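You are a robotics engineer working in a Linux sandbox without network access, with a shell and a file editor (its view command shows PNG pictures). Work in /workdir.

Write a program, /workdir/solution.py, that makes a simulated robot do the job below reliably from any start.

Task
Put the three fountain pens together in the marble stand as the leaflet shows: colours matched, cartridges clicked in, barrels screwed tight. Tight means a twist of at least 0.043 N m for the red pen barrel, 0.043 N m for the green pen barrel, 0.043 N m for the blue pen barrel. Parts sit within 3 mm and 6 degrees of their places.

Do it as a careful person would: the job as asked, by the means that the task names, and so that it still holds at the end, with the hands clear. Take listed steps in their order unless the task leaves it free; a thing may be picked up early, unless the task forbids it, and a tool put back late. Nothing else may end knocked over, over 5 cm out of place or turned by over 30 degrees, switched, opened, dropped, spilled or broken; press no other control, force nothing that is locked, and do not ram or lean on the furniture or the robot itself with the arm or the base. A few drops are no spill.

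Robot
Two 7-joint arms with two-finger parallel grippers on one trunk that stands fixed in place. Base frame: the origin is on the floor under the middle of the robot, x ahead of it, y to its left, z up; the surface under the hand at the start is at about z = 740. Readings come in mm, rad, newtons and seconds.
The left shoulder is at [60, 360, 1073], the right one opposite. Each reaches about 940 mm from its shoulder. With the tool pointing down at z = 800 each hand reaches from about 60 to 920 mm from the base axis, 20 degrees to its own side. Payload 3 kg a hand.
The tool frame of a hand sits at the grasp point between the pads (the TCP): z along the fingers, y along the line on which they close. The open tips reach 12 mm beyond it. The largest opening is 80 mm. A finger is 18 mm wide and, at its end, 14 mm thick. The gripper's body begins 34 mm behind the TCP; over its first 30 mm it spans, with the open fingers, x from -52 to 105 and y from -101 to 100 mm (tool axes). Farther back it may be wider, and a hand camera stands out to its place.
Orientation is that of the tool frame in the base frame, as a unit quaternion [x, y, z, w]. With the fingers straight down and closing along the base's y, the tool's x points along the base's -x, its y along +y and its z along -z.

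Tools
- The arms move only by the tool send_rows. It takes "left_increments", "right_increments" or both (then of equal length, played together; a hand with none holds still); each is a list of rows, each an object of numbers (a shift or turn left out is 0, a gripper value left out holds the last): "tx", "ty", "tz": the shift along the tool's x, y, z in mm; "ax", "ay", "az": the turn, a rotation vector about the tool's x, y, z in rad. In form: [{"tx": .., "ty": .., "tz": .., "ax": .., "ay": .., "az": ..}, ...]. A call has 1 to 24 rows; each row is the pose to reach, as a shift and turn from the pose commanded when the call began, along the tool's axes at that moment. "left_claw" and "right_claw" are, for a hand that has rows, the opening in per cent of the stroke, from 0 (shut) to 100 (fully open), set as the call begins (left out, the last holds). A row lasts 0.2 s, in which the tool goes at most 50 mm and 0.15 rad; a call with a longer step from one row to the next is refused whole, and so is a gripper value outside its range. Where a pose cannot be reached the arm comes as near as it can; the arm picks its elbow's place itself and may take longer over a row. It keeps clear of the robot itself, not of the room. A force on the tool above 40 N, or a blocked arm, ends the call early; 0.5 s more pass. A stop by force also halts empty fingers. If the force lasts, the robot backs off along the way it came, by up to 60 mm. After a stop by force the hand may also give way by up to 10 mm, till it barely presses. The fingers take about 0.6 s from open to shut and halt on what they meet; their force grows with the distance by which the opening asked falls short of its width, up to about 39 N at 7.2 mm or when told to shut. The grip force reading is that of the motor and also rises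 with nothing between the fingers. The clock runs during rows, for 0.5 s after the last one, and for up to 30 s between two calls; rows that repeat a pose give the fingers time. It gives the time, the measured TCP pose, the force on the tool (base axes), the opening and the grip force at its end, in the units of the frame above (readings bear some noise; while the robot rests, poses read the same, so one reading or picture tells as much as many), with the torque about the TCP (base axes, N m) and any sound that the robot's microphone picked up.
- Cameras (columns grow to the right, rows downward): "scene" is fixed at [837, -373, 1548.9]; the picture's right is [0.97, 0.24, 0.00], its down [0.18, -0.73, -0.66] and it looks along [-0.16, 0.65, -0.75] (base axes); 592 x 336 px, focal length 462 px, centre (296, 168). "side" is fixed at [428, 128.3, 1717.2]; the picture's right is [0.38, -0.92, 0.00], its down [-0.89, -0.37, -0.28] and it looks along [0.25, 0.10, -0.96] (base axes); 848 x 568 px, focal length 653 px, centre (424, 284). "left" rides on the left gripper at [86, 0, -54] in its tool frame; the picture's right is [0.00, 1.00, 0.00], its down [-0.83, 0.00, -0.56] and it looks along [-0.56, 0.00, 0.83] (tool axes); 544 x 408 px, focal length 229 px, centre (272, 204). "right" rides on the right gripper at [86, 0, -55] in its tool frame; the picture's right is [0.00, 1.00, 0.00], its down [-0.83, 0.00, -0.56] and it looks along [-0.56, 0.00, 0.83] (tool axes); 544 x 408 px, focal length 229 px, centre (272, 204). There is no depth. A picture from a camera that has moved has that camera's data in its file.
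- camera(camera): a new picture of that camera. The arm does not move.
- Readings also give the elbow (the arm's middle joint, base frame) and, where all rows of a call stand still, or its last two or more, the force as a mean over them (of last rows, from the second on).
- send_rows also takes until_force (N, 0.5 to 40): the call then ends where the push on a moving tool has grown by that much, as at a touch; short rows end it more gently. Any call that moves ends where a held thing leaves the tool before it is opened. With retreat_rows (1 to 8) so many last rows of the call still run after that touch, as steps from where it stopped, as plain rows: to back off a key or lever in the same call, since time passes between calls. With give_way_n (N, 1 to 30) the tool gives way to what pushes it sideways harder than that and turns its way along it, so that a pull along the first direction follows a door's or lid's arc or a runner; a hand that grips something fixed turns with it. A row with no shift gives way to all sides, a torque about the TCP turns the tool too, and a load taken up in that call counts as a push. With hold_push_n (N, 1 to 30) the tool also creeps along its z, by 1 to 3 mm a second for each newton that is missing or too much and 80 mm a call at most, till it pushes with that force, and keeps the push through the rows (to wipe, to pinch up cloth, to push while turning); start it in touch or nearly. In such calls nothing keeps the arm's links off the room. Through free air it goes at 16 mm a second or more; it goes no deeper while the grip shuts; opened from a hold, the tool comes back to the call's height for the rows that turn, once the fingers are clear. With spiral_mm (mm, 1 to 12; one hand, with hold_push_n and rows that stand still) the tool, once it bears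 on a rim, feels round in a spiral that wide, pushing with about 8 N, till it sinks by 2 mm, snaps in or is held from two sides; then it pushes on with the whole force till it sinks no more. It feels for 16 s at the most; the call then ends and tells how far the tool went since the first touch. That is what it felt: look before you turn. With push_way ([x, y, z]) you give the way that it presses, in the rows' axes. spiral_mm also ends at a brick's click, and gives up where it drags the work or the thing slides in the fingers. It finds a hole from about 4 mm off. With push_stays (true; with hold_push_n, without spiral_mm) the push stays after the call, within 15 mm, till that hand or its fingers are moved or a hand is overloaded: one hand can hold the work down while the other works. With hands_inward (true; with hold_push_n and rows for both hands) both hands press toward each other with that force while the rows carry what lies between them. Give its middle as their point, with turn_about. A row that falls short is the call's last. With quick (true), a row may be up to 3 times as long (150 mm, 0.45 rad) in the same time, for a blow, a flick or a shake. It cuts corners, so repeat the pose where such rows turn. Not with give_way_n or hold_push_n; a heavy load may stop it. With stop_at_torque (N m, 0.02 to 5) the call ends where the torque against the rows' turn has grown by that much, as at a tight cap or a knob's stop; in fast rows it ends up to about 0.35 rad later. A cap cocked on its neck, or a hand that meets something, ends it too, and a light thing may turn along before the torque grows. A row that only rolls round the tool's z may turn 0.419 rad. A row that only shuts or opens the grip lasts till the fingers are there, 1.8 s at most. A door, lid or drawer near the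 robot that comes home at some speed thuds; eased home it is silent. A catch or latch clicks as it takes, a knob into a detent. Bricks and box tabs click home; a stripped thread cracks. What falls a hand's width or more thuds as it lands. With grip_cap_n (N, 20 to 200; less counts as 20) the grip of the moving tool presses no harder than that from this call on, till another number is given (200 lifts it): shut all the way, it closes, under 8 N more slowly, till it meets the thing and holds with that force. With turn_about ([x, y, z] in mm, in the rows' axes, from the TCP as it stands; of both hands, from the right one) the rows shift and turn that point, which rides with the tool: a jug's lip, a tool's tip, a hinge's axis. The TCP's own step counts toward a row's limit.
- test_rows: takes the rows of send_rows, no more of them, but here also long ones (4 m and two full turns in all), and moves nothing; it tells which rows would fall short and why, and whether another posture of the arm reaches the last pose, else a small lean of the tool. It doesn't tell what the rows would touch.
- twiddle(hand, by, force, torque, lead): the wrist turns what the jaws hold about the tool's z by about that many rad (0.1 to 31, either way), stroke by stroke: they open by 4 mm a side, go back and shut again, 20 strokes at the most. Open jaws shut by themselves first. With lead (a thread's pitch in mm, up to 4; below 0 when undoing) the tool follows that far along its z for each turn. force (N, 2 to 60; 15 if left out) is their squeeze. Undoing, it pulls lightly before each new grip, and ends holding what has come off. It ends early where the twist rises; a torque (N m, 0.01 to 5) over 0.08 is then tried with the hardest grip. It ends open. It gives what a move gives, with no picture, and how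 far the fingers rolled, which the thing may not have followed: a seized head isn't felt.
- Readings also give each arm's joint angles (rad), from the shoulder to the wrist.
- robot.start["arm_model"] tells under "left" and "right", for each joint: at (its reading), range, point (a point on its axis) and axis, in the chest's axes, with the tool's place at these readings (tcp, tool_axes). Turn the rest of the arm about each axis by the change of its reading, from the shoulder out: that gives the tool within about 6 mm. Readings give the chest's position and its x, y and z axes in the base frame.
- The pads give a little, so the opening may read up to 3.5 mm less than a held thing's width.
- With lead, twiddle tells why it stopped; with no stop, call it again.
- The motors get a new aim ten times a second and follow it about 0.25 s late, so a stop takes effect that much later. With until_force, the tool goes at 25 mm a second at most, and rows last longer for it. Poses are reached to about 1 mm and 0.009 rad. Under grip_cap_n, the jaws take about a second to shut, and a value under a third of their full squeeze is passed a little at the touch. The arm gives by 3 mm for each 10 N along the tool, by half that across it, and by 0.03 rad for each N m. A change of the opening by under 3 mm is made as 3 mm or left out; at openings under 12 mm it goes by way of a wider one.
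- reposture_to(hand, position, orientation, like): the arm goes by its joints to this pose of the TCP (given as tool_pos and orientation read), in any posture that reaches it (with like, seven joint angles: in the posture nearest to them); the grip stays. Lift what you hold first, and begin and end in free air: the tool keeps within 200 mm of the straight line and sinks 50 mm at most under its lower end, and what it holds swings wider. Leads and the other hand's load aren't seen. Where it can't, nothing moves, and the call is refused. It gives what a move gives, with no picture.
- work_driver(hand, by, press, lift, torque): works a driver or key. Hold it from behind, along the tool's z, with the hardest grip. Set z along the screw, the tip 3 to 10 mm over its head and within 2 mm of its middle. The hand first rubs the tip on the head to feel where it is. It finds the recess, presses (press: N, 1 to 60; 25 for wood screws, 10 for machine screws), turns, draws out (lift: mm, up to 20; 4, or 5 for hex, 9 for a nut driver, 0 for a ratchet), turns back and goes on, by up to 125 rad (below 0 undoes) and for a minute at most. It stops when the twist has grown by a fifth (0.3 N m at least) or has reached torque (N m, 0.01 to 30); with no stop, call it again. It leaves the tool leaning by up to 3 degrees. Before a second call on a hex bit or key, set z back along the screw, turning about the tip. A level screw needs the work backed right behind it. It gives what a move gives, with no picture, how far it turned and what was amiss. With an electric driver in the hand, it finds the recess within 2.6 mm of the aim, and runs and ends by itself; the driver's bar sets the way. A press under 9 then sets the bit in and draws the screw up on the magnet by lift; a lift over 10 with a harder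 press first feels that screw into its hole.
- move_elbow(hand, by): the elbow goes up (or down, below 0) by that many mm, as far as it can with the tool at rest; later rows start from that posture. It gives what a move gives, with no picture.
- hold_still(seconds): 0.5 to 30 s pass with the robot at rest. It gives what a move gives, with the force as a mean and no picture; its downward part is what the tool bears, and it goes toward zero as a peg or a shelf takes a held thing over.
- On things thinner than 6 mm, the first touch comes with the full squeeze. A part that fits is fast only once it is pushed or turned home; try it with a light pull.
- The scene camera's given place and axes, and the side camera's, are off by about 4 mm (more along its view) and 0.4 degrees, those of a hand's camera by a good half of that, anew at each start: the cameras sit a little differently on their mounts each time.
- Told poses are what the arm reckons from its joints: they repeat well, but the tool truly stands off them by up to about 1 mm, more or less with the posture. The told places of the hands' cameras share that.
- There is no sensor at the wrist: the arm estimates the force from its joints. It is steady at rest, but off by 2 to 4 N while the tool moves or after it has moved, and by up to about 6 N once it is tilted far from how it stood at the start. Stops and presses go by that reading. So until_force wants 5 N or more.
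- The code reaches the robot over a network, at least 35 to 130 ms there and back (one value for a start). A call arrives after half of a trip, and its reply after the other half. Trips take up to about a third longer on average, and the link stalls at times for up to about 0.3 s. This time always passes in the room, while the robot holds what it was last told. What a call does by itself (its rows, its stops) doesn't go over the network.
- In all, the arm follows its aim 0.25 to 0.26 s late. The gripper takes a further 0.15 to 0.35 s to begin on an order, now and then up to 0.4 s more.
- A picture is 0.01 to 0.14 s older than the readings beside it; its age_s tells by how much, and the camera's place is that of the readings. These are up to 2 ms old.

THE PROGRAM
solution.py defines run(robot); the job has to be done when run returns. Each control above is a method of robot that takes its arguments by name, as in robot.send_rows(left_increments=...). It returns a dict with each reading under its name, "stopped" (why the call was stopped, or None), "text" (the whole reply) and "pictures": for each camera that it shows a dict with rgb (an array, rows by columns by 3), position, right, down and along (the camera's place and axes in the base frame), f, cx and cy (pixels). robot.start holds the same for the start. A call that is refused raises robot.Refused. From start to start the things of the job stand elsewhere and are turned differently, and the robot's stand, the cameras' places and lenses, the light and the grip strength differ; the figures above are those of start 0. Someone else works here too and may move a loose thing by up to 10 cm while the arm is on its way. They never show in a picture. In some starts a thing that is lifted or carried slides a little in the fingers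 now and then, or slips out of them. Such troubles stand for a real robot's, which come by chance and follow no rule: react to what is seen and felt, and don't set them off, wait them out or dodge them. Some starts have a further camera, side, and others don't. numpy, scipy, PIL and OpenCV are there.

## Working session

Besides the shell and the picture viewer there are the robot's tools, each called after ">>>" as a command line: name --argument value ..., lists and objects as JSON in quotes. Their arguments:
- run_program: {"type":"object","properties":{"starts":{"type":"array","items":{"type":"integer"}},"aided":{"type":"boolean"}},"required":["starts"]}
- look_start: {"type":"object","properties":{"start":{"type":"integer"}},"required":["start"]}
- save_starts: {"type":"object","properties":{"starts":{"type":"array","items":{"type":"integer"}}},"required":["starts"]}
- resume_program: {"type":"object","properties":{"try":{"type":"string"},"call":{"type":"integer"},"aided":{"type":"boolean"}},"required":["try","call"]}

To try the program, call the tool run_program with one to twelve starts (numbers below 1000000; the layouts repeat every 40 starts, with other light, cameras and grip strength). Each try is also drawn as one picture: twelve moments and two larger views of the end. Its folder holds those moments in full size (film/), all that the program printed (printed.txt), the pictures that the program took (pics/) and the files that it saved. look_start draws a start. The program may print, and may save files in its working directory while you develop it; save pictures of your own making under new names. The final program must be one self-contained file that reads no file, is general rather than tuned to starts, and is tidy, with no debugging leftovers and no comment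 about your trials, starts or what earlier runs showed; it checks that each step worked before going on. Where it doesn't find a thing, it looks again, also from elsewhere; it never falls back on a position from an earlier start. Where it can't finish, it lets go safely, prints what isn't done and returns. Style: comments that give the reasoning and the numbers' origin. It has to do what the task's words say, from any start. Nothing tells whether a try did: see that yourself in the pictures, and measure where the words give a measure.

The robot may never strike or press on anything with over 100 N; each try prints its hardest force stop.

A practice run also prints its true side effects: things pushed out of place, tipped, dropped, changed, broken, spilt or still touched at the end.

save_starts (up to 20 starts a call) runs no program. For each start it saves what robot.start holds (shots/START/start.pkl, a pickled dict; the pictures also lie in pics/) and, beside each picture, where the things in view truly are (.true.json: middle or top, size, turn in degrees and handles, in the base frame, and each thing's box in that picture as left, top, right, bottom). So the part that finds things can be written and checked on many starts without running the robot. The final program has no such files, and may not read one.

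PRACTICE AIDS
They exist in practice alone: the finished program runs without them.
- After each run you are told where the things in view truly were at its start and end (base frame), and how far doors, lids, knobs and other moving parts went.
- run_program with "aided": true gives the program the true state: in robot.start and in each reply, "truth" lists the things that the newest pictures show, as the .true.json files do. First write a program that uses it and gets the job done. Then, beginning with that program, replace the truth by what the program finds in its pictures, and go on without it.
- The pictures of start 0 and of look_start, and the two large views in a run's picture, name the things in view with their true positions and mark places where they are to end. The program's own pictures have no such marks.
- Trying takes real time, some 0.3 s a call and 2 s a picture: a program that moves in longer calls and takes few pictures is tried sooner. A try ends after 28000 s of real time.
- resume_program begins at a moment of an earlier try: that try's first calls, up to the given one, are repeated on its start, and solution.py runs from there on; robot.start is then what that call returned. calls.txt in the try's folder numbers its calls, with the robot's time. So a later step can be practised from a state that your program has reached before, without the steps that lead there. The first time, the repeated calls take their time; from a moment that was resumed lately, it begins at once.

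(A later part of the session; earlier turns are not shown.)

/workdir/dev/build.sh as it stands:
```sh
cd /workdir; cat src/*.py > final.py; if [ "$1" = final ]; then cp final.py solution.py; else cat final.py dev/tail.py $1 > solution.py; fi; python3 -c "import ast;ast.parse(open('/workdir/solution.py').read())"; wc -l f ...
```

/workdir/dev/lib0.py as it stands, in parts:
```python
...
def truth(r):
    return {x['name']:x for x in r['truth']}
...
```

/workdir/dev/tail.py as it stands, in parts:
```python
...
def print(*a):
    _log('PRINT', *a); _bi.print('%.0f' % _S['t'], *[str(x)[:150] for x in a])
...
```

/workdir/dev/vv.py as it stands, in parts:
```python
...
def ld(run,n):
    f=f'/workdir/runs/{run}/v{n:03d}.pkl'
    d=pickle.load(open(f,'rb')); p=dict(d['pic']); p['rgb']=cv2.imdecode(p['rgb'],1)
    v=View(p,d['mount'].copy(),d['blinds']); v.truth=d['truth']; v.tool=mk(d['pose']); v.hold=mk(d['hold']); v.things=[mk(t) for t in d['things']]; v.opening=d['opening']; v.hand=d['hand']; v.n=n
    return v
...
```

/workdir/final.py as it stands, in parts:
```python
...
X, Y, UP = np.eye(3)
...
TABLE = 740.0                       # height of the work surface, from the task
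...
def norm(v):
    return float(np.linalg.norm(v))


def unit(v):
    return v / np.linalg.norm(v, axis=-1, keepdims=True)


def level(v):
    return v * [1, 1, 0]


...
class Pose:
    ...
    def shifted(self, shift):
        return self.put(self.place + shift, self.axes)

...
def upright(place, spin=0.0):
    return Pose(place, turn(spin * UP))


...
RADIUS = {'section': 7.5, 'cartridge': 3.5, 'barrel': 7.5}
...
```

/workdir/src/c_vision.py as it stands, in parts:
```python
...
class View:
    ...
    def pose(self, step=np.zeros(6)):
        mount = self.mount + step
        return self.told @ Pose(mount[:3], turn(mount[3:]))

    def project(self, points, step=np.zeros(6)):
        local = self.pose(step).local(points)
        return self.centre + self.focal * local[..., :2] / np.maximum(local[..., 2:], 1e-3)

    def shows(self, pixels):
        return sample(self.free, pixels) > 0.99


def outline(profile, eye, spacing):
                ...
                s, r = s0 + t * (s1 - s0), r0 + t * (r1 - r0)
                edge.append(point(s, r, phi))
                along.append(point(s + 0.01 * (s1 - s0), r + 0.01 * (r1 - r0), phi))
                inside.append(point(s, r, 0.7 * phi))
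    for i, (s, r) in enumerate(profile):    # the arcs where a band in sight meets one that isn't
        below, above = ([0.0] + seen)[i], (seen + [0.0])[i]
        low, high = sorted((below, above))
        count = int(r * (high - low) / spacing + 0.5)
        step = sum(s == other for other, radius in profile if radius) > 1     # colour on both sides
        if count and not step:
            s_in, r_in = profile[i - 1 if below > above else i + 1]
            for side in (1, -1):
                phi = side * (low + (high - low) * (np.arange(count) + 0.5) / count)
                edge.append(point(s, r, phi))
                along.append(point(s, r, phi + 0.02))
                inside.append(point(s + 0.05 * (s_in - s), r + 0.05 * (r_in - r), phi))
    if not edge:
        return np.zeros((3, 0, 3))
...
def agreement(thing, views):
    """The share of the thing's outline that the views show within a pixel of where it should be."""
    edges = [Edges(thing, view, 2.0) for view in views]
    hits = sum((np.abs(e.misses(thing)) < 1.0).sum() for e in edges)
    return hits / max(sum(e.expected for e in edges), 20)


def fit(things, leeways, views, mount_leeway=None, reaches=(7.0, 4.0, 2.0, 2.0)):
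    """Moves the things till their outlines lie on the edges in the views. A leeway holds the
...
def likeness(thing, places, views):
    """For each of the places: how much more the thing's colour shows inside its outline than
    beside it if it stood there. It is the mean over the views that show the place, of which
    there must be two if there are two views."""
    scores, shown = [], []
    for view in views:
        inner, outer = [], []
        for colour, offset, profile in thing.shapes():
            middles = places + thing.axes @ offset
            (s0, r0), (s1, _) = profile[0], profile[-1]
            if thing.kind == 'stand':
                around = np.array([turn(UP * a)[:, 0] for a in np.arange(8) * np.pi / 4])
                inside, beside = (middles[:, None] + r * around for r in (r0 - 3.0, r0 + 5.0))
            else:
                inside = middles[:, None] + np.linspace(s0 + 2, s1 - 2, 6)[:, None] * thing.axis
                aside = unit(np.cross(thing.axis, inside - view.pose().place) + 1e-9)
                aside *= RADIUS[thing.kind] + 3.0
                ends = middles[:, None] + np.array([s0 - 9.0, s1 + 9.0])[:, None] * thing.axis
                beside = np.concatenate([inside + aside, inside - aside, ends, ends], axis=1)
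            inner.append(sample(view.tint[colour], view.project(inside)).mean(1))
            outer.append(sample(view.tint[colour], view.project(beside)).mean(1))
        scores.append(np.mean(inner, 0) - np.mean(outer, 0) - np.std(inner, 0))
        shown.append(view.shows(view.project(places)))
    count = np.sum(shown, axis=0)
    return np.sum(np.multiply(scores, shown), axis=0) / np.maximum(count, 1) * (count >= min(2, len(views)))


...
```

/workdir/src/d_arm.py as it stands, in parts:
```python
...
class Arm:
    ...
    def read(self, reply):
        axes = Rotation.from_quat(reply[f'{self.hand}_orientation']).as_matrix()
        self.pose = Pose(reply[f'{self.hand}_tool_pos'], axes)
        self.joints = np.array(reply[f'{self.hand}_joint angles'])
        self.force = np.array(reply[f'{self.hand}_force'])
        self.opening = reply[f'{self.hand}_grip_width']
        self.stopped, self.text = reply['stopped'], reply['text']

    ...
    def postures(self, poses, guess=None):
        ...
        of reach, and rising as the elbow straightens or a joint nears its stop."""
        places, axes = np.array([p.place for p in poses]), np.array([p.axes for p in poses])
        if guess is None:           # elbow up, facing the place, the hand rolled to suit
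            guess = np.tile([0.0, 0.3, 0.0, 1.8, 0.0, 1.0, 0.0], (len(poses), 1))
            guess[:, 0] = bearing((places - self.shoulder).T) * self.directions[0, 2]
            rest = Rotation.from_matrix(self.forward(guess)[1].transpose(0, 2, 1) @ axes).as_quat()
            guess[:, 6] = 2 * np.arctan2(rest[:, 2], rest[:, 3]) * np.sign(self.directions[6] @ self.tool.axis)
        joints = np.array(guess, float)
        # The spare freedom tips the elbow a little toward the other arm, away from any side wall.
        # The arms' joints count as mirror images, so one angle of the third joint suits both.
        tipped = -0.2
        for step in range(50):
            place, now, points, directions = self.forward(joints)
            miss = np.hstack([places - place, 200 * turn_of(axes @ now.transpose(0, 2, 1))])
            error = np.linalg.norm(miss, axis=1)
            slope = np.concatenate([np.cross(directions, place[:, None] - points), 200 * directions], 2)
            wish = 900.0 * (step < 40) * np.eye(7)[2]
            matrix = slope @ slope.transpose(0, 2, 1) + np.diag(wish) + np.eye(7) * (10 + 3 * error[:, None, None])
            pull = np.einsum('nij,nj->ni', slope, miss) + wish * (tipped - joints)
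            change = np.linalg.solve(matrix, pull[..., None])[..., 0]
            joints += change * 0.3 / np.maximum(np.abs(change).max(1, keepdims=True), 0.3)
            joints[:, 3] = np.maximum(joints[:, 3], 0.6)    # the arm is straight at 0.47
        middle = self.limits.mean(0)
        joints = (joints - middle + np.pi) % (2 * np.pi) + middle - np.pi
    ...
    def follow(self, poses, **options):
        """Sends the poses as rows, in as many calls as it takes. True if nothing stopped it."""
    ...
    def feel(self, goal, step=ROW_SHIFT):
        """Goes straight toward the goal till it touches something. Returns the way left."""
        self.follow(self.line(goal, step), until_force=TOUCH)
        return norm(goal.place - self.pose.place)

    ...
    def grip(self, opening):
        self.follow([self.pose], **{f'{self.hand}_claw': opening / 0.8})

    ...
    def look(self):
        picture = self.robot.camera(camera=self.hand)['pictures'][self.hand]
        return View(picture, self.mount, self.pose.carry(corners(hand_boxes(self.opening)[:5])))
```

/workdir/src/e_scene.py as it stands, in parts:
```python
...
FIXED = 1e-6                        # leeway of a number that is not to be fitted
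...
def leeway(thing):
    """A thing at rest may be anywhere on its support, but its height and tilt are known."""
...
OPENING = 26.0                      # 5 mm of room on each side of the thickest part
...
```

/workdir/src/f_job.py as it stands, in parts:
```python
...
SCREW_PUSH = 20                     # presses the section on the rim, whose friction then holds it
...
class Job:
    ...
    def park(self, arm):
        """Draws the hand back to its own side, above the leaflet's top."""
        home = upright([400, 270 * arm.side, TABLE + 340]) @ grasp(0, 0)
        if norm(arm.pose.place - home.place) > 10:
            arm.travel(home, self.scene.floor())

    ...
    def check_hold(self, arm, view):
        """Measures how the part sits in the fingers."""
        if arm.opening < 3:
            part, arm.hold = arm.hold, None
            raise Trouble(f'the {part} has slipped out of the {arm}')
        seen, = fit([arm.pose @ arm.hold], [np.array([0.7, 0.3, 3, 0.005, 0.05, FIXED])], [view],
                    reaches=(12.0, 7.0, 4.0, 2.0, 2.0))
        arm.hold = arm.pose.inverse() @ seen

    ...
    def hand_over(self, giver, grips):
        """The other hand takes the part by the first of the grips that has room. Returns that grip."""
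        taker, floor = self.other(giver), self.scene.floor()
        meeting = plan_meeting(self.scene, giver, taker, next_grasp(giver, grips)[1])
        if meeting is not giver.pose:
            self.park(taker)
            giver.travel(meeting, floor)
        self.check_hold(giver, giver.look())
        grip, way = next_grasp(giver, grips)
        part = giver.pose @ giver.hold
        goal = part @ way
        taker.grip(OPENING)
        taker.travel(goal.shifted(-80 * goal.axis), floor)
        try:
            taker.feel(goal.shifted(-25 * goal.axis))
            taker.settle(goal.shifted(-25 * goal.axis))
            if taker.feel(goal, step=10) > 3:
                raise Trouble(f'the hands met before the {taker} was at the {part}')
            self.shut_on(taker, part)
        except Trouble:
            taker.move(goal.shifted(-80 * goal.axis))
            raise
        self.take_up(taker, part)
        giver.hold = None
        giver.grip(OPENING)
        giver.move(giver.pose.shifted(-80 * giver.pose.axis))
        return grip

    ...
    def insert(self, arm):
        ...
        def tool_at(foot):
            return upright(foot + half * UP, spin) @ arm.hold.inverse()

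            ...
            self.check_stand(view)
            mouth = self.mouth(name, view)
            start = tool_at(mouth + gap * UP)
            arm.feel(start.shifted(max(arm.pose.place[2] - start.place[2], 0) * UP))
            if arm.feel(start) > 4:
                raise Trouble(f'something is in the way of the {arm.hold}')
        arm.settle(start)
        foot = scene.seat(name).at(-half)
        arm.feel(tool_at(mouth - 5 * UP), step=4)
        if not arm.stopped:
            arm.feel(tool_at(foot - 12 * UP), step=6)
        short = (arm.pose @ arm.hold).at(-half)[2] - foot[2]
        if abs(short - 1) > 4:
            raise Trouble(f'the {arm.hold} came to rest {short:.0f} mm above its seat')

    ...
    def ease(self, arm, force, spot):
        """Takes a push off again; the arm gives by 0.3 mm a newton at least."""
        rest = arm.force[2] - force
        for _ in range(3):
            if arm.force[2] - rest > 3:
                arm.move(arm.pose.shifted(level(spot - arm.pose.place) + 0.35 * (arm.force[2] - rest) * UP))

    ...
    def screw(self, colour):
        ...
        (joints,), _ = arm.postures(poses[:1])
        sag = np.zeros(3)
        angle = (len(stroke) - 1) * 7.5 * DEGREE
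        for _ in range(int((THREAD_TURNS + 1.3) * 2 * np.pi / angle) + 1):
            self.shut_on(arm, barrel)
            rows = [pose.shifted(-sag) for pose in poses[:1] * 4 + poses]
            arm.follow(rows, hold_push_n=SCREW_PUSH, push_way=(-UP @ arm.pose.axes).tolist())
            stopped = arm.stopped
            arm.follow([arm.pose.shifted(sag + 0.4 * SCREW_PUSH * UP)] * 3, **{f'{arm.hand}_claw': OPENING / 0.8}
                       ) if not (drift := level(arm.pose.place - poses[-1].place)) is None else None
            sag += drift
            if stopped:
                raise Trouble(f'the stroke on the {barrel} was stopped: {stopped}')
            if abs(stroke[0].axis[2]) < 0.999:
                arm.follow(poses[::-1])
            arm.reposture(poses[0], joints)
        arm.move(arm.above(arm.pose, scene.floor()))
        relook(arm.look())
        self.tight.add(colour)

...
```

View /workdir/dev/m.png

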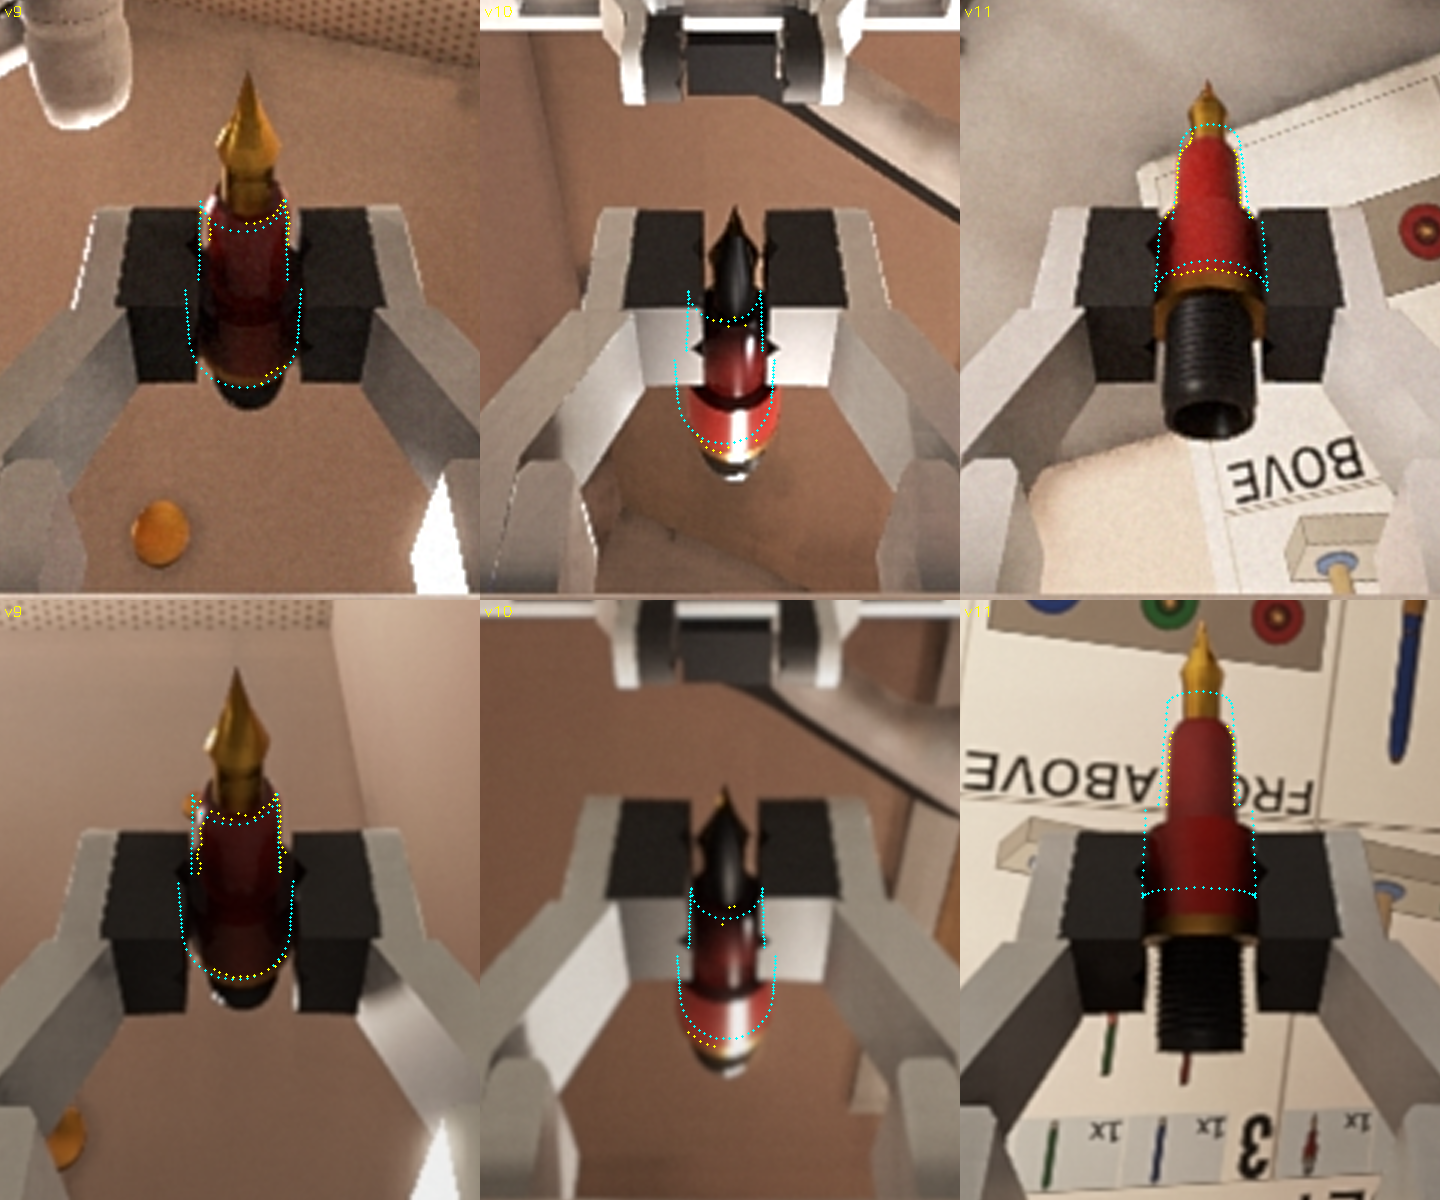

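```bash
cd /workdir; python3 - <<'E'
import re
def sub(f,a,b):
    s=open(f).read(); assert s.count(a)==1,(f,a,s.count(a)); open(f,'w').write(s.replace(a,b))
sub('src/c_vision.py',"""        step = sum(s == other for other, radius in profile if radius) > 1     # colour on both sides
        if count and not step:""","""        # A step, and the lower end seen from below, have the same colour on both sides of the arc.
        step = sum(s == other for other, radius in profile if radius) > 1 or (i == 0 and eye[2] < s)
        if count and not step:""")
sub('src/c_vision.py',"""                inside = middles[:, None] + np.linspace(s0 + 2, s1 - 2, 6)[:, None] * thing.axis
                aside = unit(np.cross(thing.axis, inside - view.pose().place) + 1e-9)
                aside *= RADIUS[thing.kind] + 3.0
                ends = middles[:, None] + np.array([s0 - 9.0, s1 + 9.0])[:, None] * thing.axis
                beside = np.concatenate([inside + aside, inside - aside, ends, ends], axis=1)
""","""                along = np.array([*np.linspace(s0 + 2, s1 - 2, 6), s0 - 9, s1 + 9])
                core = middles[:, None] + along[:, None] * thing.axis
                aside = unit(np.cross(thing.axis, core - view.pose().place) + 1e-9)
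                front = core + r0 * np.cross(thing.axis, aside)
                inside, ends = front[:, :6], np.stack([front[:, 6], core[:, 7]], axis=1)
                aside = aside[:, :6] * (RADIUS[thing.kind] + 3.0)
                beside = np.concatenate([core[:, :6] + aside, core[:, :6] - aside, ends, ends], axis=1)
""")
sub('src/d_arm.py',"""        # The spare freedom tips the elbow a little toward the other arm, away from any side wall.
        # The arms' joints count as mirror images, so one angle of the third joint suits both.
        tipped = -0.2
        for step in range(50):
""","""        for step in range(50):
            # The spare freedom tips the elbow toward the other arm, away from any side wall. The
            # way to do that flips as the elbow passes over the shoulder, at -0.25 of joint two.
            tipped = np.clip(-0.25 - joints[:, 1:2], -0.2, 0.2)
""")
sub('src/f_job.py',"upright([400, 270 * arm.side, TABLE + 340])","upright([450, 300 * arm.side, TABLE + 340])")
sub('src/f_job.py',"        self.check_hold(giver, giver.look())\n","        giver.look()\n")
sub('src/f_job.py',"""        arm.feel(tool_at(mouth - 5 * UP), step=4)
        if not arm.stopped:
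            arm.feel(tool_at(foot - 12 * UP), step=6)
""","""        # A stop takes 0.25 s to act, so it goes slowly where a touch is likely: at both ends.
        for point, step in ((mouth - 3 * UP, 2), (foot + 5 * UP, 4), (foot - 8 * UP, 1.5)):
            if arm.feel(tool_at(point), step) and arm.stopped:
                break
""")
sub('src/f_job.py',"""            arm.follow([arm.pose.shifted(sag + 0.4 * SCREW_PUSH * UP)] * 3, **{f'{arm.hand}_claw': OPENING / 0.8}
                       ) if not (drift := level(arm.pose.place - poses[-1].place)) is None else None
            sag += drift
""","""            sag += level(arm.pose.place - poses[-1].place)
            self.ease(arm, SCREW_PUSH, poses[-1].place)
            arm.grip(OPENING)
""")
sub('src/f_job.py',"np.array([0.7, 0.3, 3, 0.005, 0.05, FIXED])","np.array([0.7, 0.3, 3 if arm.hold.kind == 'section' else 0.7, 0.005, 0.01, FIXED])")
E
cd dev; python3 - <<'E'
from vv import *
for run in ('016_start1','016_start0'):
  for n in range(1,15):
    v=ld(run,n)
    N={'section': 'nib section', 'cartridge': 'ink cartridge', 'barrel': 'pen barrel'}
    if n<7: continue
    out=[]
    for t in v.things:
        x=v.truth.get('marble pen stand' if t.kind=='stand' else f'{t.colour} {N[t.kind]}')
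        if not x or norm(t.place-v.tool.place)>160 or not v.shows(v.project(t.place[None]))[0]: continue
        s,=fit([t],[leeway(t)],[v])
        out.append('%s%s %s a%.2f l%.2f'%(t.kind[:2],(t.colour or ' ')[0],(s.place-x['centre']).round(1),agreement(s,[v]),likeness(s,s.place[None],[v])[0]))
    print(run,n,' | '.join(out))
E
cd ..; sh dev/build.sh
```

```text
016_start1 7 bag [-0.9  0.5 -0. ] a0.93 l1.00 | cab [-1.   0.3 -0.3] a1.00 l1.00 | ser [ 0.4  0.2 -0.1] a0.95 l0.95 | seg [-0.2 -0.2 -0.3] a0.94 l0.99 | seb [-0.5  0.  -0.3] a0.95 l0.99
016_start1 8 cab [-1.5  0.9 -0.7] a0.93 l1.00 | ser [-0.8  0.4 -0.1] a0.77 l0.94 | seg [-0.3 -0.2 -0.9] a0.72 l1.00 | seb [-1.3  0.1 -0.5] a0.74 l1.00
016_start1 9 
016_start1 10 
016_start1 11 
016_start1 12 st  [ 0.4 -0.1 -9.7] a0.78 l0.74 | bag [-0.9  1.6 -0. ] a0.90 l1.00 | seb [-0.1  0.6 -0.2] a0.89 l0.83
016_start1 13 st  [ 0.3 -0.2 -9.8] a0.78 l0.72 | bag [-0.7  0.8 -0.1] a0.90 l1.00 | ser [ 0.4  0.2 -0.4] a0.58 l0.99
016_start1 14 
016_start0 7 ser [-0.6 -0.   0.4] a0.98 l0.91 | seb [-0.9  0.4  0.3] a0.97 l0.95
016_start0 8 ser [-1.9  0.6  0.6] a0.81 l0.99 | seg [-1.4 -0.3 -0.2] a0.64 l0.91 | seb [-1.3  0.7 -0.1] a0.78 l0.93
016_start0 9 
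016_start0 10 
016_start0 11 
016_start0 12 st  [ 0.7  0.5 -9.8] a0.80 l0.75
016_start0 13 st  [ 1.6  0.1 -9.7] a0.79 l0.75 | bab [ 1.1 -4.3  0.5] a0.47 l0.33 | ser [ 1.1  0.2 -1.3] a0.72 l1.00
016_start0 14 seg [-0.4 -0.1  0.2] a0.86 l0.97 | seb [0.3 0.3 0.2] a0.88 l0.99
1228 final.py
```

>>> run_program --starts '[1,2,3,4]' --aided true

```text
start 1: the program ran to its end; ended at 164 s after 109 calls; force stops 0; side effects: fp section green is still touched; picture: runs/017_start1/film.png
truly, at the start (base frame, mm): marble pen stand middle [737.0, 251.0, 771.0], turned 85.0 degrees; red nib section middle [627.0, 165.0, 761.0], turned -93.0 degrees; green nib section middle [632.0, 265.0, 761.0], turned -93.0 degrees; blue nib section middle [630.0, 215.0, 761.0], turned -93.0 degrees; red ink cartridge middle [685.0, 4.0, 775.0], turned -160.0 degrees; red pen barrel middle [749.0, -26.0, 805.0], turned -160.0 degrees; green ink cartridge middle [703.0, -43.0, 775.0], turned -160.0 degrees; green pen barrel middle [715.0, 68.0, 805.0], turned -160.0 degrees; blue ink cartridge middle [668.0, 51.0, 775.0], turned -160.0 degrees; blue pen barrel middle [732.0, 21.0, 805.0], turned -160.0 degrees; shop door lever middle [389.0, 572.0, 1021.0], turned to -0.0 degrees (shut 0.0, open 40.0); dispenser cheek middle [705.0, -165.0, 766.0], turned -83.0 degrees; dispenser cheek middle [670.0, -225.0, 766.0], turned -97.0 degrees; spindle knob middle [670.0, -320.0, 756.0], turned 180.0 degrees; tape rail middle [800.0, -200.0, 752.0], turned -95.0 degrees; tape spindle middle [670.0, -420.0, 809.0], turned 180.0 degrees
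truly, at the end (base frame, mm): marble pen stand middle [736.0, 251.0, 771.0], turned 84.0 degrees; red nib section middle [729.0, 183.0, 797.0], turned -127.0 degrees; green nib section middle [459.0, -301.0, 1087.0], turned 89.0 degrees; blue nib section middle [629.0, 213.0, 761.0], turned -93.0 degrees; red ink cartridge middle [685.0, 4.0, 775.0], turned -160.0 degrees; red pen barrel middle [749.0, -26.0, 805.0], turned -160.0 degrees; green ink cartridge middle [703.0, -43.0, 775.0], turned -160.0 degrees; green pen barrel middle [715.0, 68.0, 805.0], turned -160.0 degrees; blue ink cartridge middle [668.0, 51.0, 775.0], turned -160.0 degrees; blue pen barrel middle [732.0, 21.0, 805.0], turned -160.0 degrees; shop door lever middle [389.0, 572.0, 1021.0], turned to -0.0 degrees (shut 0.0, open 40.0); tape spindle middle [670.0, -420.0, 809.0], turned 180.0 degrees; spindle knob middle [670.0, -320.0, 756.0], turned 180.0 degrees; dispenser cheek middle [670.0, -225.0, 766.0], turned -97.0 degrees; pen rest middle [638.0, 213.0, 749.0], turned -93.0 degrees; dispenser cheek middle [705.0, -165.0, 766.0], turned -83.0 degrees
truly, parts that move: shop door lever turns from 0 (shut) to 40 (open) degrees: -0 at the start, -0 to -0 on the way, -0 at the end
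154 the left hand shut to 0.0 mm, not on the green section
158 the right hand cannot reach the socket with the green section
158 the right hand cannot reach the socket with the green section
158 the right hand cannot reach the socket with the green section
158 the right hand cannot reach the socket with the green section
158 not done: the right hand cannot reach the socket with the green section
end t=164 calls=109 pics=17 real=194 cpu=14

start 2: the program ran to its end; ended at 1129 s after 704 calls; force stops 0; side effects: none; picture: runs/017_start2/film.png
truly, at the start (base frame, mm): marble pen stand middle [749.0, 268.0, 771.0], turned -73.0 degrees; red nib section middle [568.0, 249.0, 761.0], turned -93.0 degrees; green nib section middle [573.0, 349.0, 761.0], turned -93.0 degrees; blue nib section middle [570.0, 299.0, 761.0], turned -93.0 degrees; red ink cartridge middle [646.0, 59.0, 775.0], turned -178.0 degrees; red pen barrel middle [697.0, 11.0, 805.0], turned -178.0 degrees; green ink cartridge middle [647.0, 9.0, 775.0], turned -178.0 degrees; green pen barrel middle [695.0, 111.0, 805.0], turned -178.0 degrees; blue ink cartridge middle [645.0, 109.0, 775.0], turned -178.0 degrees; blue pen barrel middle [696.0, 61.0, 805.0], turned -178.0 degrees; shop door lever middle [389.0, 572.0, 1021.0], turned to -0.0 degrees (shut 0.0, open 40.0); tape spindle middle [670.0, -420.0, 809.0], turned 180.0 degrees; orange tape roll middle [665.0, -545.0, 747.0], turned 180.0 degrees; teal tape roll middle [665.0, -620.0, 747.0], turned 180.0 degrees; pen rest middle [579.0, 298.0, 749.0], turned -93.0 degrees; green tape roll middle [740.0, -545.0, 747.0], turned 180.0 degrees
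truly, at the end (base frame, mm): marble pen stand middle [749.0, 267.0, 771.0], turned -74.0 degrees; red nib section middle [729.0, 332.0, 797.0], turned 1.0 degrees; green nib section middle [749.0, 267.0, 797.0], turned 38.0 degrees; blue nib section middle [768.0, 202.0, 797.0], turned 8.0 degrees; red ink cartridge middle [729.0, 332.0, 846.0], turned -66.0 degrees; red pen barrel middle [729.0, 332.0, 860.0], turned -3.0 degrees; green ink cartridge middle [749.0, 267.0, 846.0], turned -27.0 degrees; green pen barrel middle [749.0, 267.0, 860.0], turned -12.0 degrees; blue ink cartridge middle [768.0, 202.0, 846.0], turned -5.0 degrees; blue pen barrel middle [768.0, 202.0, 860.0], turned -6.0 degrees; shop door lever middle [389.0, 572.0, 1021.0], turned to -0.0 degrees (shut 0.0, open 40.0); pen rest middle [579.0, 296.0, 749.0], turned -93.0 degrees; tape spindle middle [670.0, -420.0, 809.0], turned 180.0 degrees; spindle knob middle [670.0, -320.0, 756.0], turned 180.0 degrees; dispenser cheek middle [670.0, -225.0, 766.0], turned -97.0 degrees; dispenser cheek middle [705.0, -165.0, 766.0], turned -83.0 degrees
truly, parts that move: shop door lever turns from 0 (shut) to 40 (open) degrees: -0 at the start, -0 to -0 on the way, -0 at the end; shop door turns from 0 (shut) to 100 (open) degrees: 0 at the start, 0 to 0 on the way, 0 at the end
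end t=1129 calls=704 pics=66 real=2038 cpu=28

start 3: the program ran to its end; ended at 77 s after 46 calls; force stops 0; side effects: fp section blue is still touched; picture: runs/017_start3/film.png
truly, at the start (base frame, mm): marble pen stand middle [800.0, 274.0, 771.0], turned 71.0 degrees; red nib section middle [663.0, 354.0, 761.0], turned -97.0 degrees; green nib section middle [675.0, 453.0, 761.0], turned -97.0 degrees; blue nib section middle [669.0, 403.0, 761.0], turned -97.0 degrees; red ink cartridge middle [586.0, 182.0, 775.0], turned 169.0 degrees; red pen barrel middle [625.0, 124.0, 805.0], turned 169.0 degrees; green ink cartridge middle [576.0, 133.0, 775.0], turned 169.0 degrees; green pen barrel middle [644.0, 222.0, 805.0], turned 169.0 degrees; blue ink cartridge middle [595.0, 231.0, 775.0], turned 169.0 degrees; blue pen barrel middle [635.0, 173.0, 805.0], turned 169.0 degrees; shop door lever middle [389.0, 622.0, 1021.0], turned to -0.0 degrees (shut 0.0, open 40.0); dispenser cheek middle [705.0, -115.0, 766.0], turned -83.0 degrees; dispenser cheek middle [670.0, -175.0, 766.0], turned -97.0 degrees; shop door middle [100.0, 622.0, 999.0], turned to 0.0 degrees (shut 0.0, open 100.0); tape rail middle [800.0, -150.0, 752.0], turned -95.0 degrees; peg block middle [610.0, 178.0, 759.0], turned -101.0 degrees
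truly, at the end (base frame, mm): marble pen stand middle [800.0, 274.0, 771.0], turned 71.0 degrees; red nib section middle [663.0, 354.0, 761.0], turned -97.0 degrees; green nib section middle [676.0, 453.0, 761.0], turned -97.0 degrees; blue nib section middle [461.0, -300.0, 1078.0], turned 90.0 degrees; red ink cartridge middle [586.0, 182.0, 775.0], turned 169.0 degrees; red pen barrel middle [625.0, 124.0, 805.0], turned 169.0 degrees; green ink cartridge middle [576.0, 133.0, 775.0], turned 169.0 degrees; green pen barrel middle [644.0, 222.0, 805.0], turned 169.0 degrees; blue ink cartridge middle [595.0, 231.0, 775.0], turned 169.0 degrees; blue pen barrel middle [635.0, 173.0, 805.0], turned 169.0 degrees; shop door lever middle [389.0, 622.0, 1021.0], turned to -0.0 degrees (shut 0.0, open 40.0); tape spindle middle [670.0, -370.0, 809.0], turned -180.0 degrees; peg block middle [610.0, 178.0, 759.0], turned -101.0 degrees; spindle knob middle [670.0, -270.0, 756.0], turned -180.0 degrees; dispenser cheek middle [670.0, -175.0, 766.0], turned -97.0 degrees; pen rest middle [678.0, 402.0, 749.0], turned -97.0 degrees
truly, parts that move: shop door lever turns from 0 (shut) to 40 (open) degrees: -0 at the start, -0 to -0 on the way, -0 at the end; shop door turns from 0 (shut) to 100 (open) degrees: 0 at the start, 0 to 0 on the way, 0 at the end
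66 the left hand was stopped: stopped in row 3 (left hand): the arm was blocked; the commanded pose is now the measured one
71 the right hand cannot reach the socket with the blue section
71 the right hand cannot reach the socket with the blue section
71 the right hand cannot reach the socket with the blue section
71 the right hand cannot reach the socket with the blue section
71 not done: the right hand cannot reach the socket with the blue section
end t=77 calls=46 pics=9 real=80 cpu=9

start 4: the program ran to its end; ended at 234 s after 169 calls; force stops 0; side effects: fp section green is still touched; picture: runs/017_start4/film.png
truly, at the start (base frame, mm): marble pen stand middle [792.0, 423.0, 771.0], turned -81.0 degrees; red nib section middle [566.0, 329.0, 761.0], turned -102.0 degrees; green nib section middle [586.0, 427.0, 761.0], turned -102.0 degrees; blue nib section middle [576.0, 378.0, 761.0], turned -102.0 degrees; red ink cartridge middle [720.0, 218.0, 775.0], turned 146.0 degrees; red pen barrel middle [733.0, 149.0, 805.0], turned 146.0 degrees; green ink cartridge middle [692.0, 177.0, 775.0], turned 146.0 degrees; green pen barrel middle [789.0, 231.0, 805.0], turned 146.0 degrees; blue ink cartridge middle [748.0, 259.0, 775.0], turned 146.0 degrees; blue pen barrel middle [761.0, 190.0, 805.0], turned 146.0 degrees; shop door lever middle [389.0, 672.0, 1021.0], turned to -0.0 degrees (shut 0.0, open 40.0); dispenser cheek middle [670.0, -125.0, 766.0], turned -97.0 degrees; dispenser cheek middle [705.0, -65.0, 766.0], turned -83.0 degrees; pen rest middle [585.0, 376.0, 749.0], turned -102.0 degrees; spindle knob middle [670.0, -220.0, 756.0], turned 180.0 degrees; shop door middle [100.0, 672.0, 999.0], turned to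 0.0 degrees (shut 0.0, open 100.0)
truly, at the end (base frame, mm): marble pen stand middle [790.0, 422.0, 771.0], turned -82.0 degrees; red nib section middle [566.0, 328.0, 761.0], turned -102.0 degrees; green nib section middle [451.0, 300.0, 1066.0], turned -98.0 degrees; blue nib section middle [800.0, 355.0, 798.0], turned -100.0 degrees; red ink cartridge middle [720.0, 218.0, 775.0], turned 146.0 degrees; red pen barrel middle [733.0, 149.0, 805.0], turned 146.0 degrees; green ink cartridge middle [692.0, 177.0, 775.0], turned 146.0 degrees; green pen barrel middle [789.0, 231.0, 805.0], turned 146.0 degrees; blue ink cartridge middle [748.0, 259.0, 775.0], turned 146.0 degrees; blue pen barrel middle [761.0, 190.0, 805.0], turned 146.0 degrees; tape spindle middle [670.0, -320.0, 809.0], turned 180.0 degrees; pen rest middle [585.0, 375.0, 749.0], turned -102.0 degrees; shop door lever middle [389.0, 672.0, 1021.0], turned to -0.0 degrees (shut 0.0, open 40.0); spindle knob middle [670.0, -220.0, 756.0], turned 180.0 degrees; orange tape roll middle [665.0, -445.0, 747.0], turned 180.0 degrees; dispenser cheek middle [670.0, -125.0, 766.0], turned -97.0 degrees
truly, parts that move: shop door lever turns from 0 (shut) to 40 (open) degrees: -0 at the start, -0 to -0 on the way, -0 at the end; shop door turns from 0 (shut) to 100 (open) degrees: 0 at the start, 0 to 0 on the way, 0 at the end
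169 the green section came to rest 11 mm above its seat
182 the green section came to rest 10 mm above its seat
198 the green section came to rest -3 mm above its seat
214 the green section came to rest -4 mm above its seat
229 the green section came to rest -5 mm above its seat
229 not done: the green section came to rest -5 mm above its seat
end t=234 calls=169 pics=27 real=311 cpu=13
```

View /workdir/runs/017_start2/film.png

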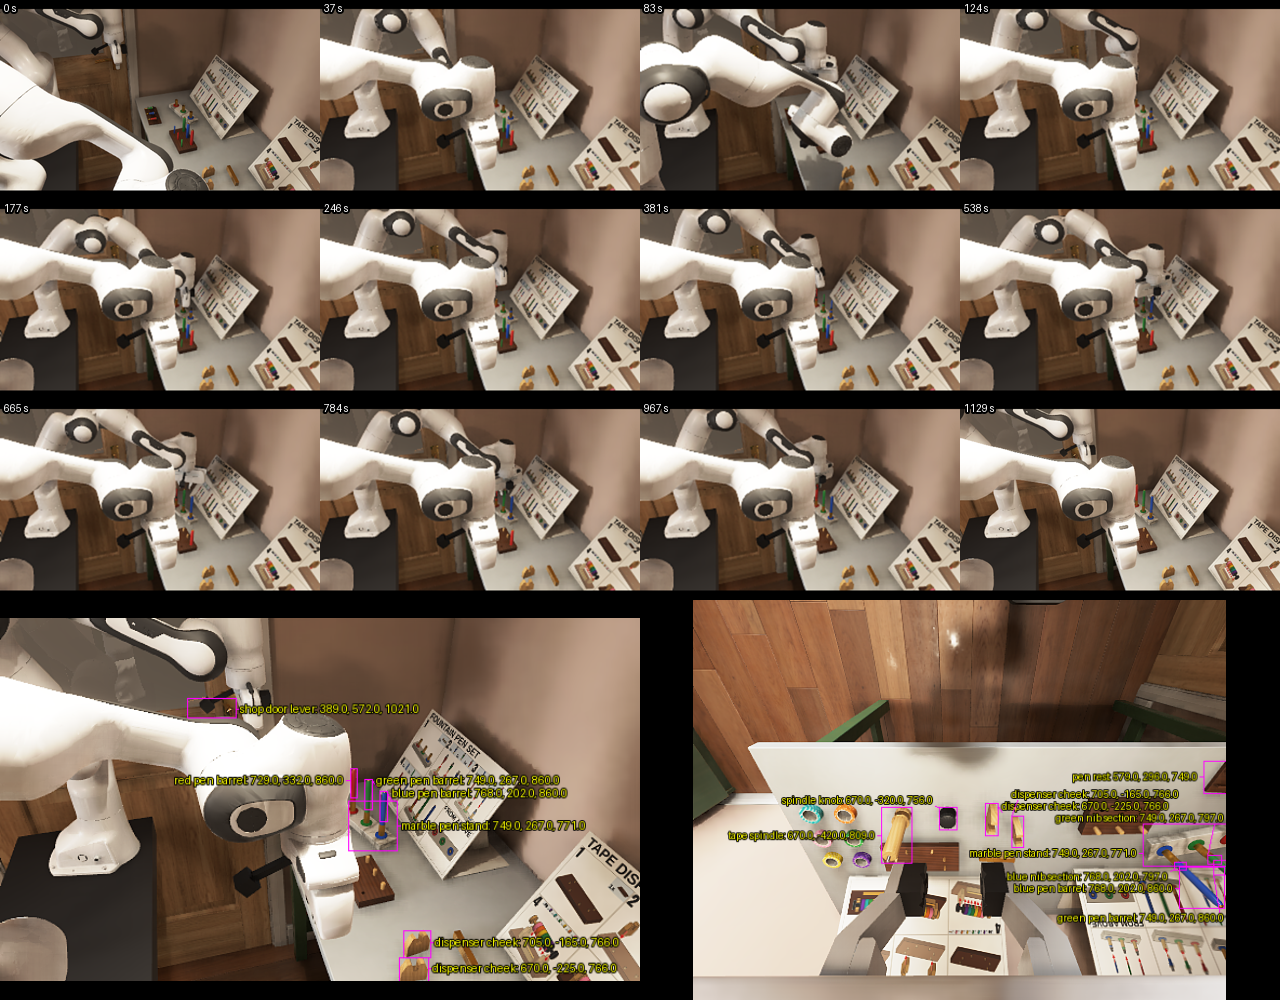

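```bash
cd /workdir/runs; echo S1; awk '$1>125 && $1<156' 017_start1/log.txt | cut -c1-210; echo S3; awk '$1>50 && $1<68' 017_start3/log.txt | cut -c1-260
```

```text
S1
 125.2 #84       r send [1, 32.5] [ 450.2 -300.2 1083.3] z[   0.    0. -100.] x[-100.   -0.   -0.] F [0.8 1.8 0.7] w 25.8 elb -342.2 q4 2.52
 127.3 #85       r repo [] [ 530.5 -199.3 1055.2] z[-13.  62. -77.] x[-86. -47. -23.] F [-0.4 -1.8  1.7] w 25.8 elb -355.0 q4 2.27
 129.2 #86       r repo [] [ 611.6  -99.  1026.3] z[ -0.  94. -33.] x[-55. -28. -79.] F [-1.5  0.2  3.5] w 25.8 elb -323.1 q4 2.09
 131.1 #87       r repo [] [692.    1.6 998.3] z[34. 94.  0.] x[   0.    0. -100.] F [-1.1  0.7  1.9] w 25.8 elb -263.9 q4 1.90
 133.9 #88       r send [2, 8.0] [709.9  54.2 998.7] z[34. 94.  1.] x[   1.    0. -100.] F [-1.8  0.1  2.7] w 25.8 elb -243.0 q4 1.74
 134.7 #89       r send [1] [711.1  53.7 997.6] z[34. 94.  1.] x[   1.    1. -100.] F [-1.9  0.9  1.9] w 25.8 elb -243.2 q4 1.74
 135.4 #90       r send [1] [710.1  53.4 999.6] z[35. 94. -0.] x[   0.   -0. -100.] F [-1.9  0.3  2.3] w 25.8 elb -243.0 q4 1.74
 137.0 #91       r send [3, 8.0] [718.7  77.7 997.4] z[34. 94.  0.] x[  -0.    0. -100.] F [-1.   0.9  2.3] w 25.8 elb -233.1 q4 1.66
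 138.2 #92       r send [1, 0.0] [719.   77.5 997.6] z[34. 94.  0.] x[  -0.    0. -100.] F [-0.2  0.8  2.5] w 9.0 elb -233.1 q4 1.66
 138.2 #92   took green section@[-11.9  -0.    3.1]/[-100.    0.   -0.]
 139.4 #93       l send [1, 32.5] [ 720.9   82.7 1018.2] z[-34. -94.  -0.] x[   0.    0. -100.] F [-0.3  4.1 -2.7] w 25.8 elb 318.9 q4 1.25
 140.6 #94       l send [3] [ 748.   157.1 1018.3] z[-34. -94.  -0.] x[  -0.    1. -100.] F [-0.4  3.4 -1.8] w 25.8 elb 355.1 q4 1.06
 140.6 #94 hand_over right hand [[16.10, 0.00], [18.10, 0.00], [30.00, 0.00], [32.00, 0.00]..7]
 140.6 #94   -> next_grasp [[16.10, 0.00], [ 0.   0.  19.5] z[   0.    0. -100.] x[100.  -0.   0.]] 0.0s
 140.6 #94   -> plan_meeting [719.   77.5 997.6] z[34. 94.  0.] x[  -0.    0. -100.] 0.7s
 140.6 #95    look right v17
 140.6 #95   -> next_grasp [[16.10, 0.00], [ 0.   0.  19.5] z[   0.    0. -100.] x[100.  -0.   0.]] 0.0s
 142.2 #96       l send [1, 32.5] [ 748.2  157.4 1018.3] z[-34. -94.  -0.] x[   0.    0. -100.] F [-0.7  4.1 -1.2] w 25.8 elb 355.1 q4 1.07
 144.9 #97       l repo [] [ 720.1   80.6 1109.3] z[  -0.    0. -100.] x[34. 94.  0.] F [ 0.3 -1.6 -0.5] w 25.8 elb 253.0 q4 1.17
 147.7 #98       l send [2, 8.0] [ 720.8   79.8 1053.8] z[  -1.    0. -100.] x[33. 94.  0.] F [1.  0.4 1. ] w 25.8 elb 252.2 q4 1.30
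 148.5 #99       l send [1] [ 719.7   79.6 1053.7] z[  -0.    0. -100.] x[34. 94.  0.] F [1.2 0.7 1.2] w 25.8 elb 251.9 q4 1.31
 149.3 #100       l send [1] [ 720.6   80.9 1053.8] z[  -0.    0. -100.] x[34. 94.  0.] F [1.1 0.3 0.6] w 25.8 elb 251.9 q4 1.30
 150.8 #101       l send [3, 8.0] [ 720.3   79.8 1029.8] z[   0.    1. -100.] x[33. 94.  1.] F [0.5 0.1 1. ] w 25.8 elb 249.8 q4 1.35
 152.0 #102       l send [1, 0.0] [ 720.4   79.8 1029.8] z[   0.    1. -100.] x[33. 94.  1.] F [0.5 0.  0.8] w 0.0 elb 249.8 q4 1.35
 153.2 #103       l send [1, 32.5] [ 720.4   79.8 1029.8] z[   0.    1. -100.] x[33. 94.  1.] F [0.5 0.  1. ] w 26.0 elb 249.8 q4 1.35
 154.2 #104       l send [2] [ 719.9   79.9 1108.8] z[  -0.    1. -100.] x[34. 94.  1.] F [ 1.   0.2 -0.7] w 26.0 elb 254.8 q4 1.17
 154.2 #104 PRINT the left hand shut to 0.0 mm, not on the green section
 154.2 #104 mount [section, green]
 154.2 #104 insert right hand
 154.2 #104 park left hand
S3
  50.2 #31       r send [1, 32.5] [ 449.7 -300.  1083.4] z[  -0.   -0. -100.] x[-100.   -0.    0.] F [ 1.4  0.6 -0.8] w 26.2 elb -341.0 q4 2.52
  52.1 #32       r repo [] [ 513.6 -147.9 1055. ] z[-17.  59. -79.] x[-82. -53. -21.] F [0.3 0.9 1.2] w 26.2 elb -350.0 q4 2.27
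  54.1 #33       r repo [] [ 576.4    4.6 1026. ] z[-17.  92. -36.] x[-51. -40. -77.] F [ 0.3 -2.   3.8] w 26.2 elb -286.1 q4 2.00
  55.8 #34       r repo [] [639.5 157.  998.2] z[  0. 100.   0.] x[   0.    0. -100.] F [-0.4 -1.   5.6] w 26.2 elb -204.0 q4 1.62
  58.6 #35       r send [2, 8.0] [640.7 210.5 997.3] z[  1. 100.   0.] x[   0.    0. -100.] F [-0.1 -1.8  4. ] w 26.2 elb -183.0 q4 1.47
  59.4 #36       r send [1] [641.  210.8 997.3] z[ -0. 100.   0.] x[  -0.    0. -100.] F [ 1.7 -1.5  4.8] w 26.2 elb -183.0 q4 1.46
  60.2 #37       r send [1] [639.5 211.9 998.3] z[  1. 100.   1.] x[  -0.    1. -100.] F [0.3 0.7 5.6] w 26.2 elb -182.9 q4 1.47
  61.7 #38       r send [3, 8.0] [641.1 236.2 996.7] z[ -0. 100.  -0.] x[   0.    0. -100.] F [-0.4 -2.8  8.6] w 26.2 elb -173.1 q4 1.38
  63.1 #39       r send [1, 0.0] [640.4 236.3 997.6] z[ -1. 100.   0.] x[   0.    0. -100.] F [-1.5 -3.6  7.6] w 9.1 elb -173.1 q4 1.38
  63.1 #39   took blue section@[-11.2   0.    3.4]/[-100.    0.   -0.]
  64.5 #40       l send [1, 32.5] [ 640.1  243.4 1019.3] z[  -0. -100.   -1.] x[   0.    1. -100.] F [ 5.   1.4 -3.2] w 25.5 elb 378.1 q4 1.96
  65.9 #41       l send [3] [ 638.6  311.  1020.9] z[  -1. -100.   -1.] x[   0.    1. -100.] F [ 4.4 -0.1 -3.5] w 25.5 elb 401.7 q4 1.89 the left wrist leant on something, up to 32 N stops so far: 1 stopped in row 3 (left hand): the arm was blocked; the comman
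  65.9 #41 PRINT the left hand was stopped: stopped in row 3 (left hand): the arm was blocked; the commanded pose is now the measured one
  65.9 #41 mount [section, blue]
  65.9 #41 insert right hand
  65.9 #41 park left hand
```

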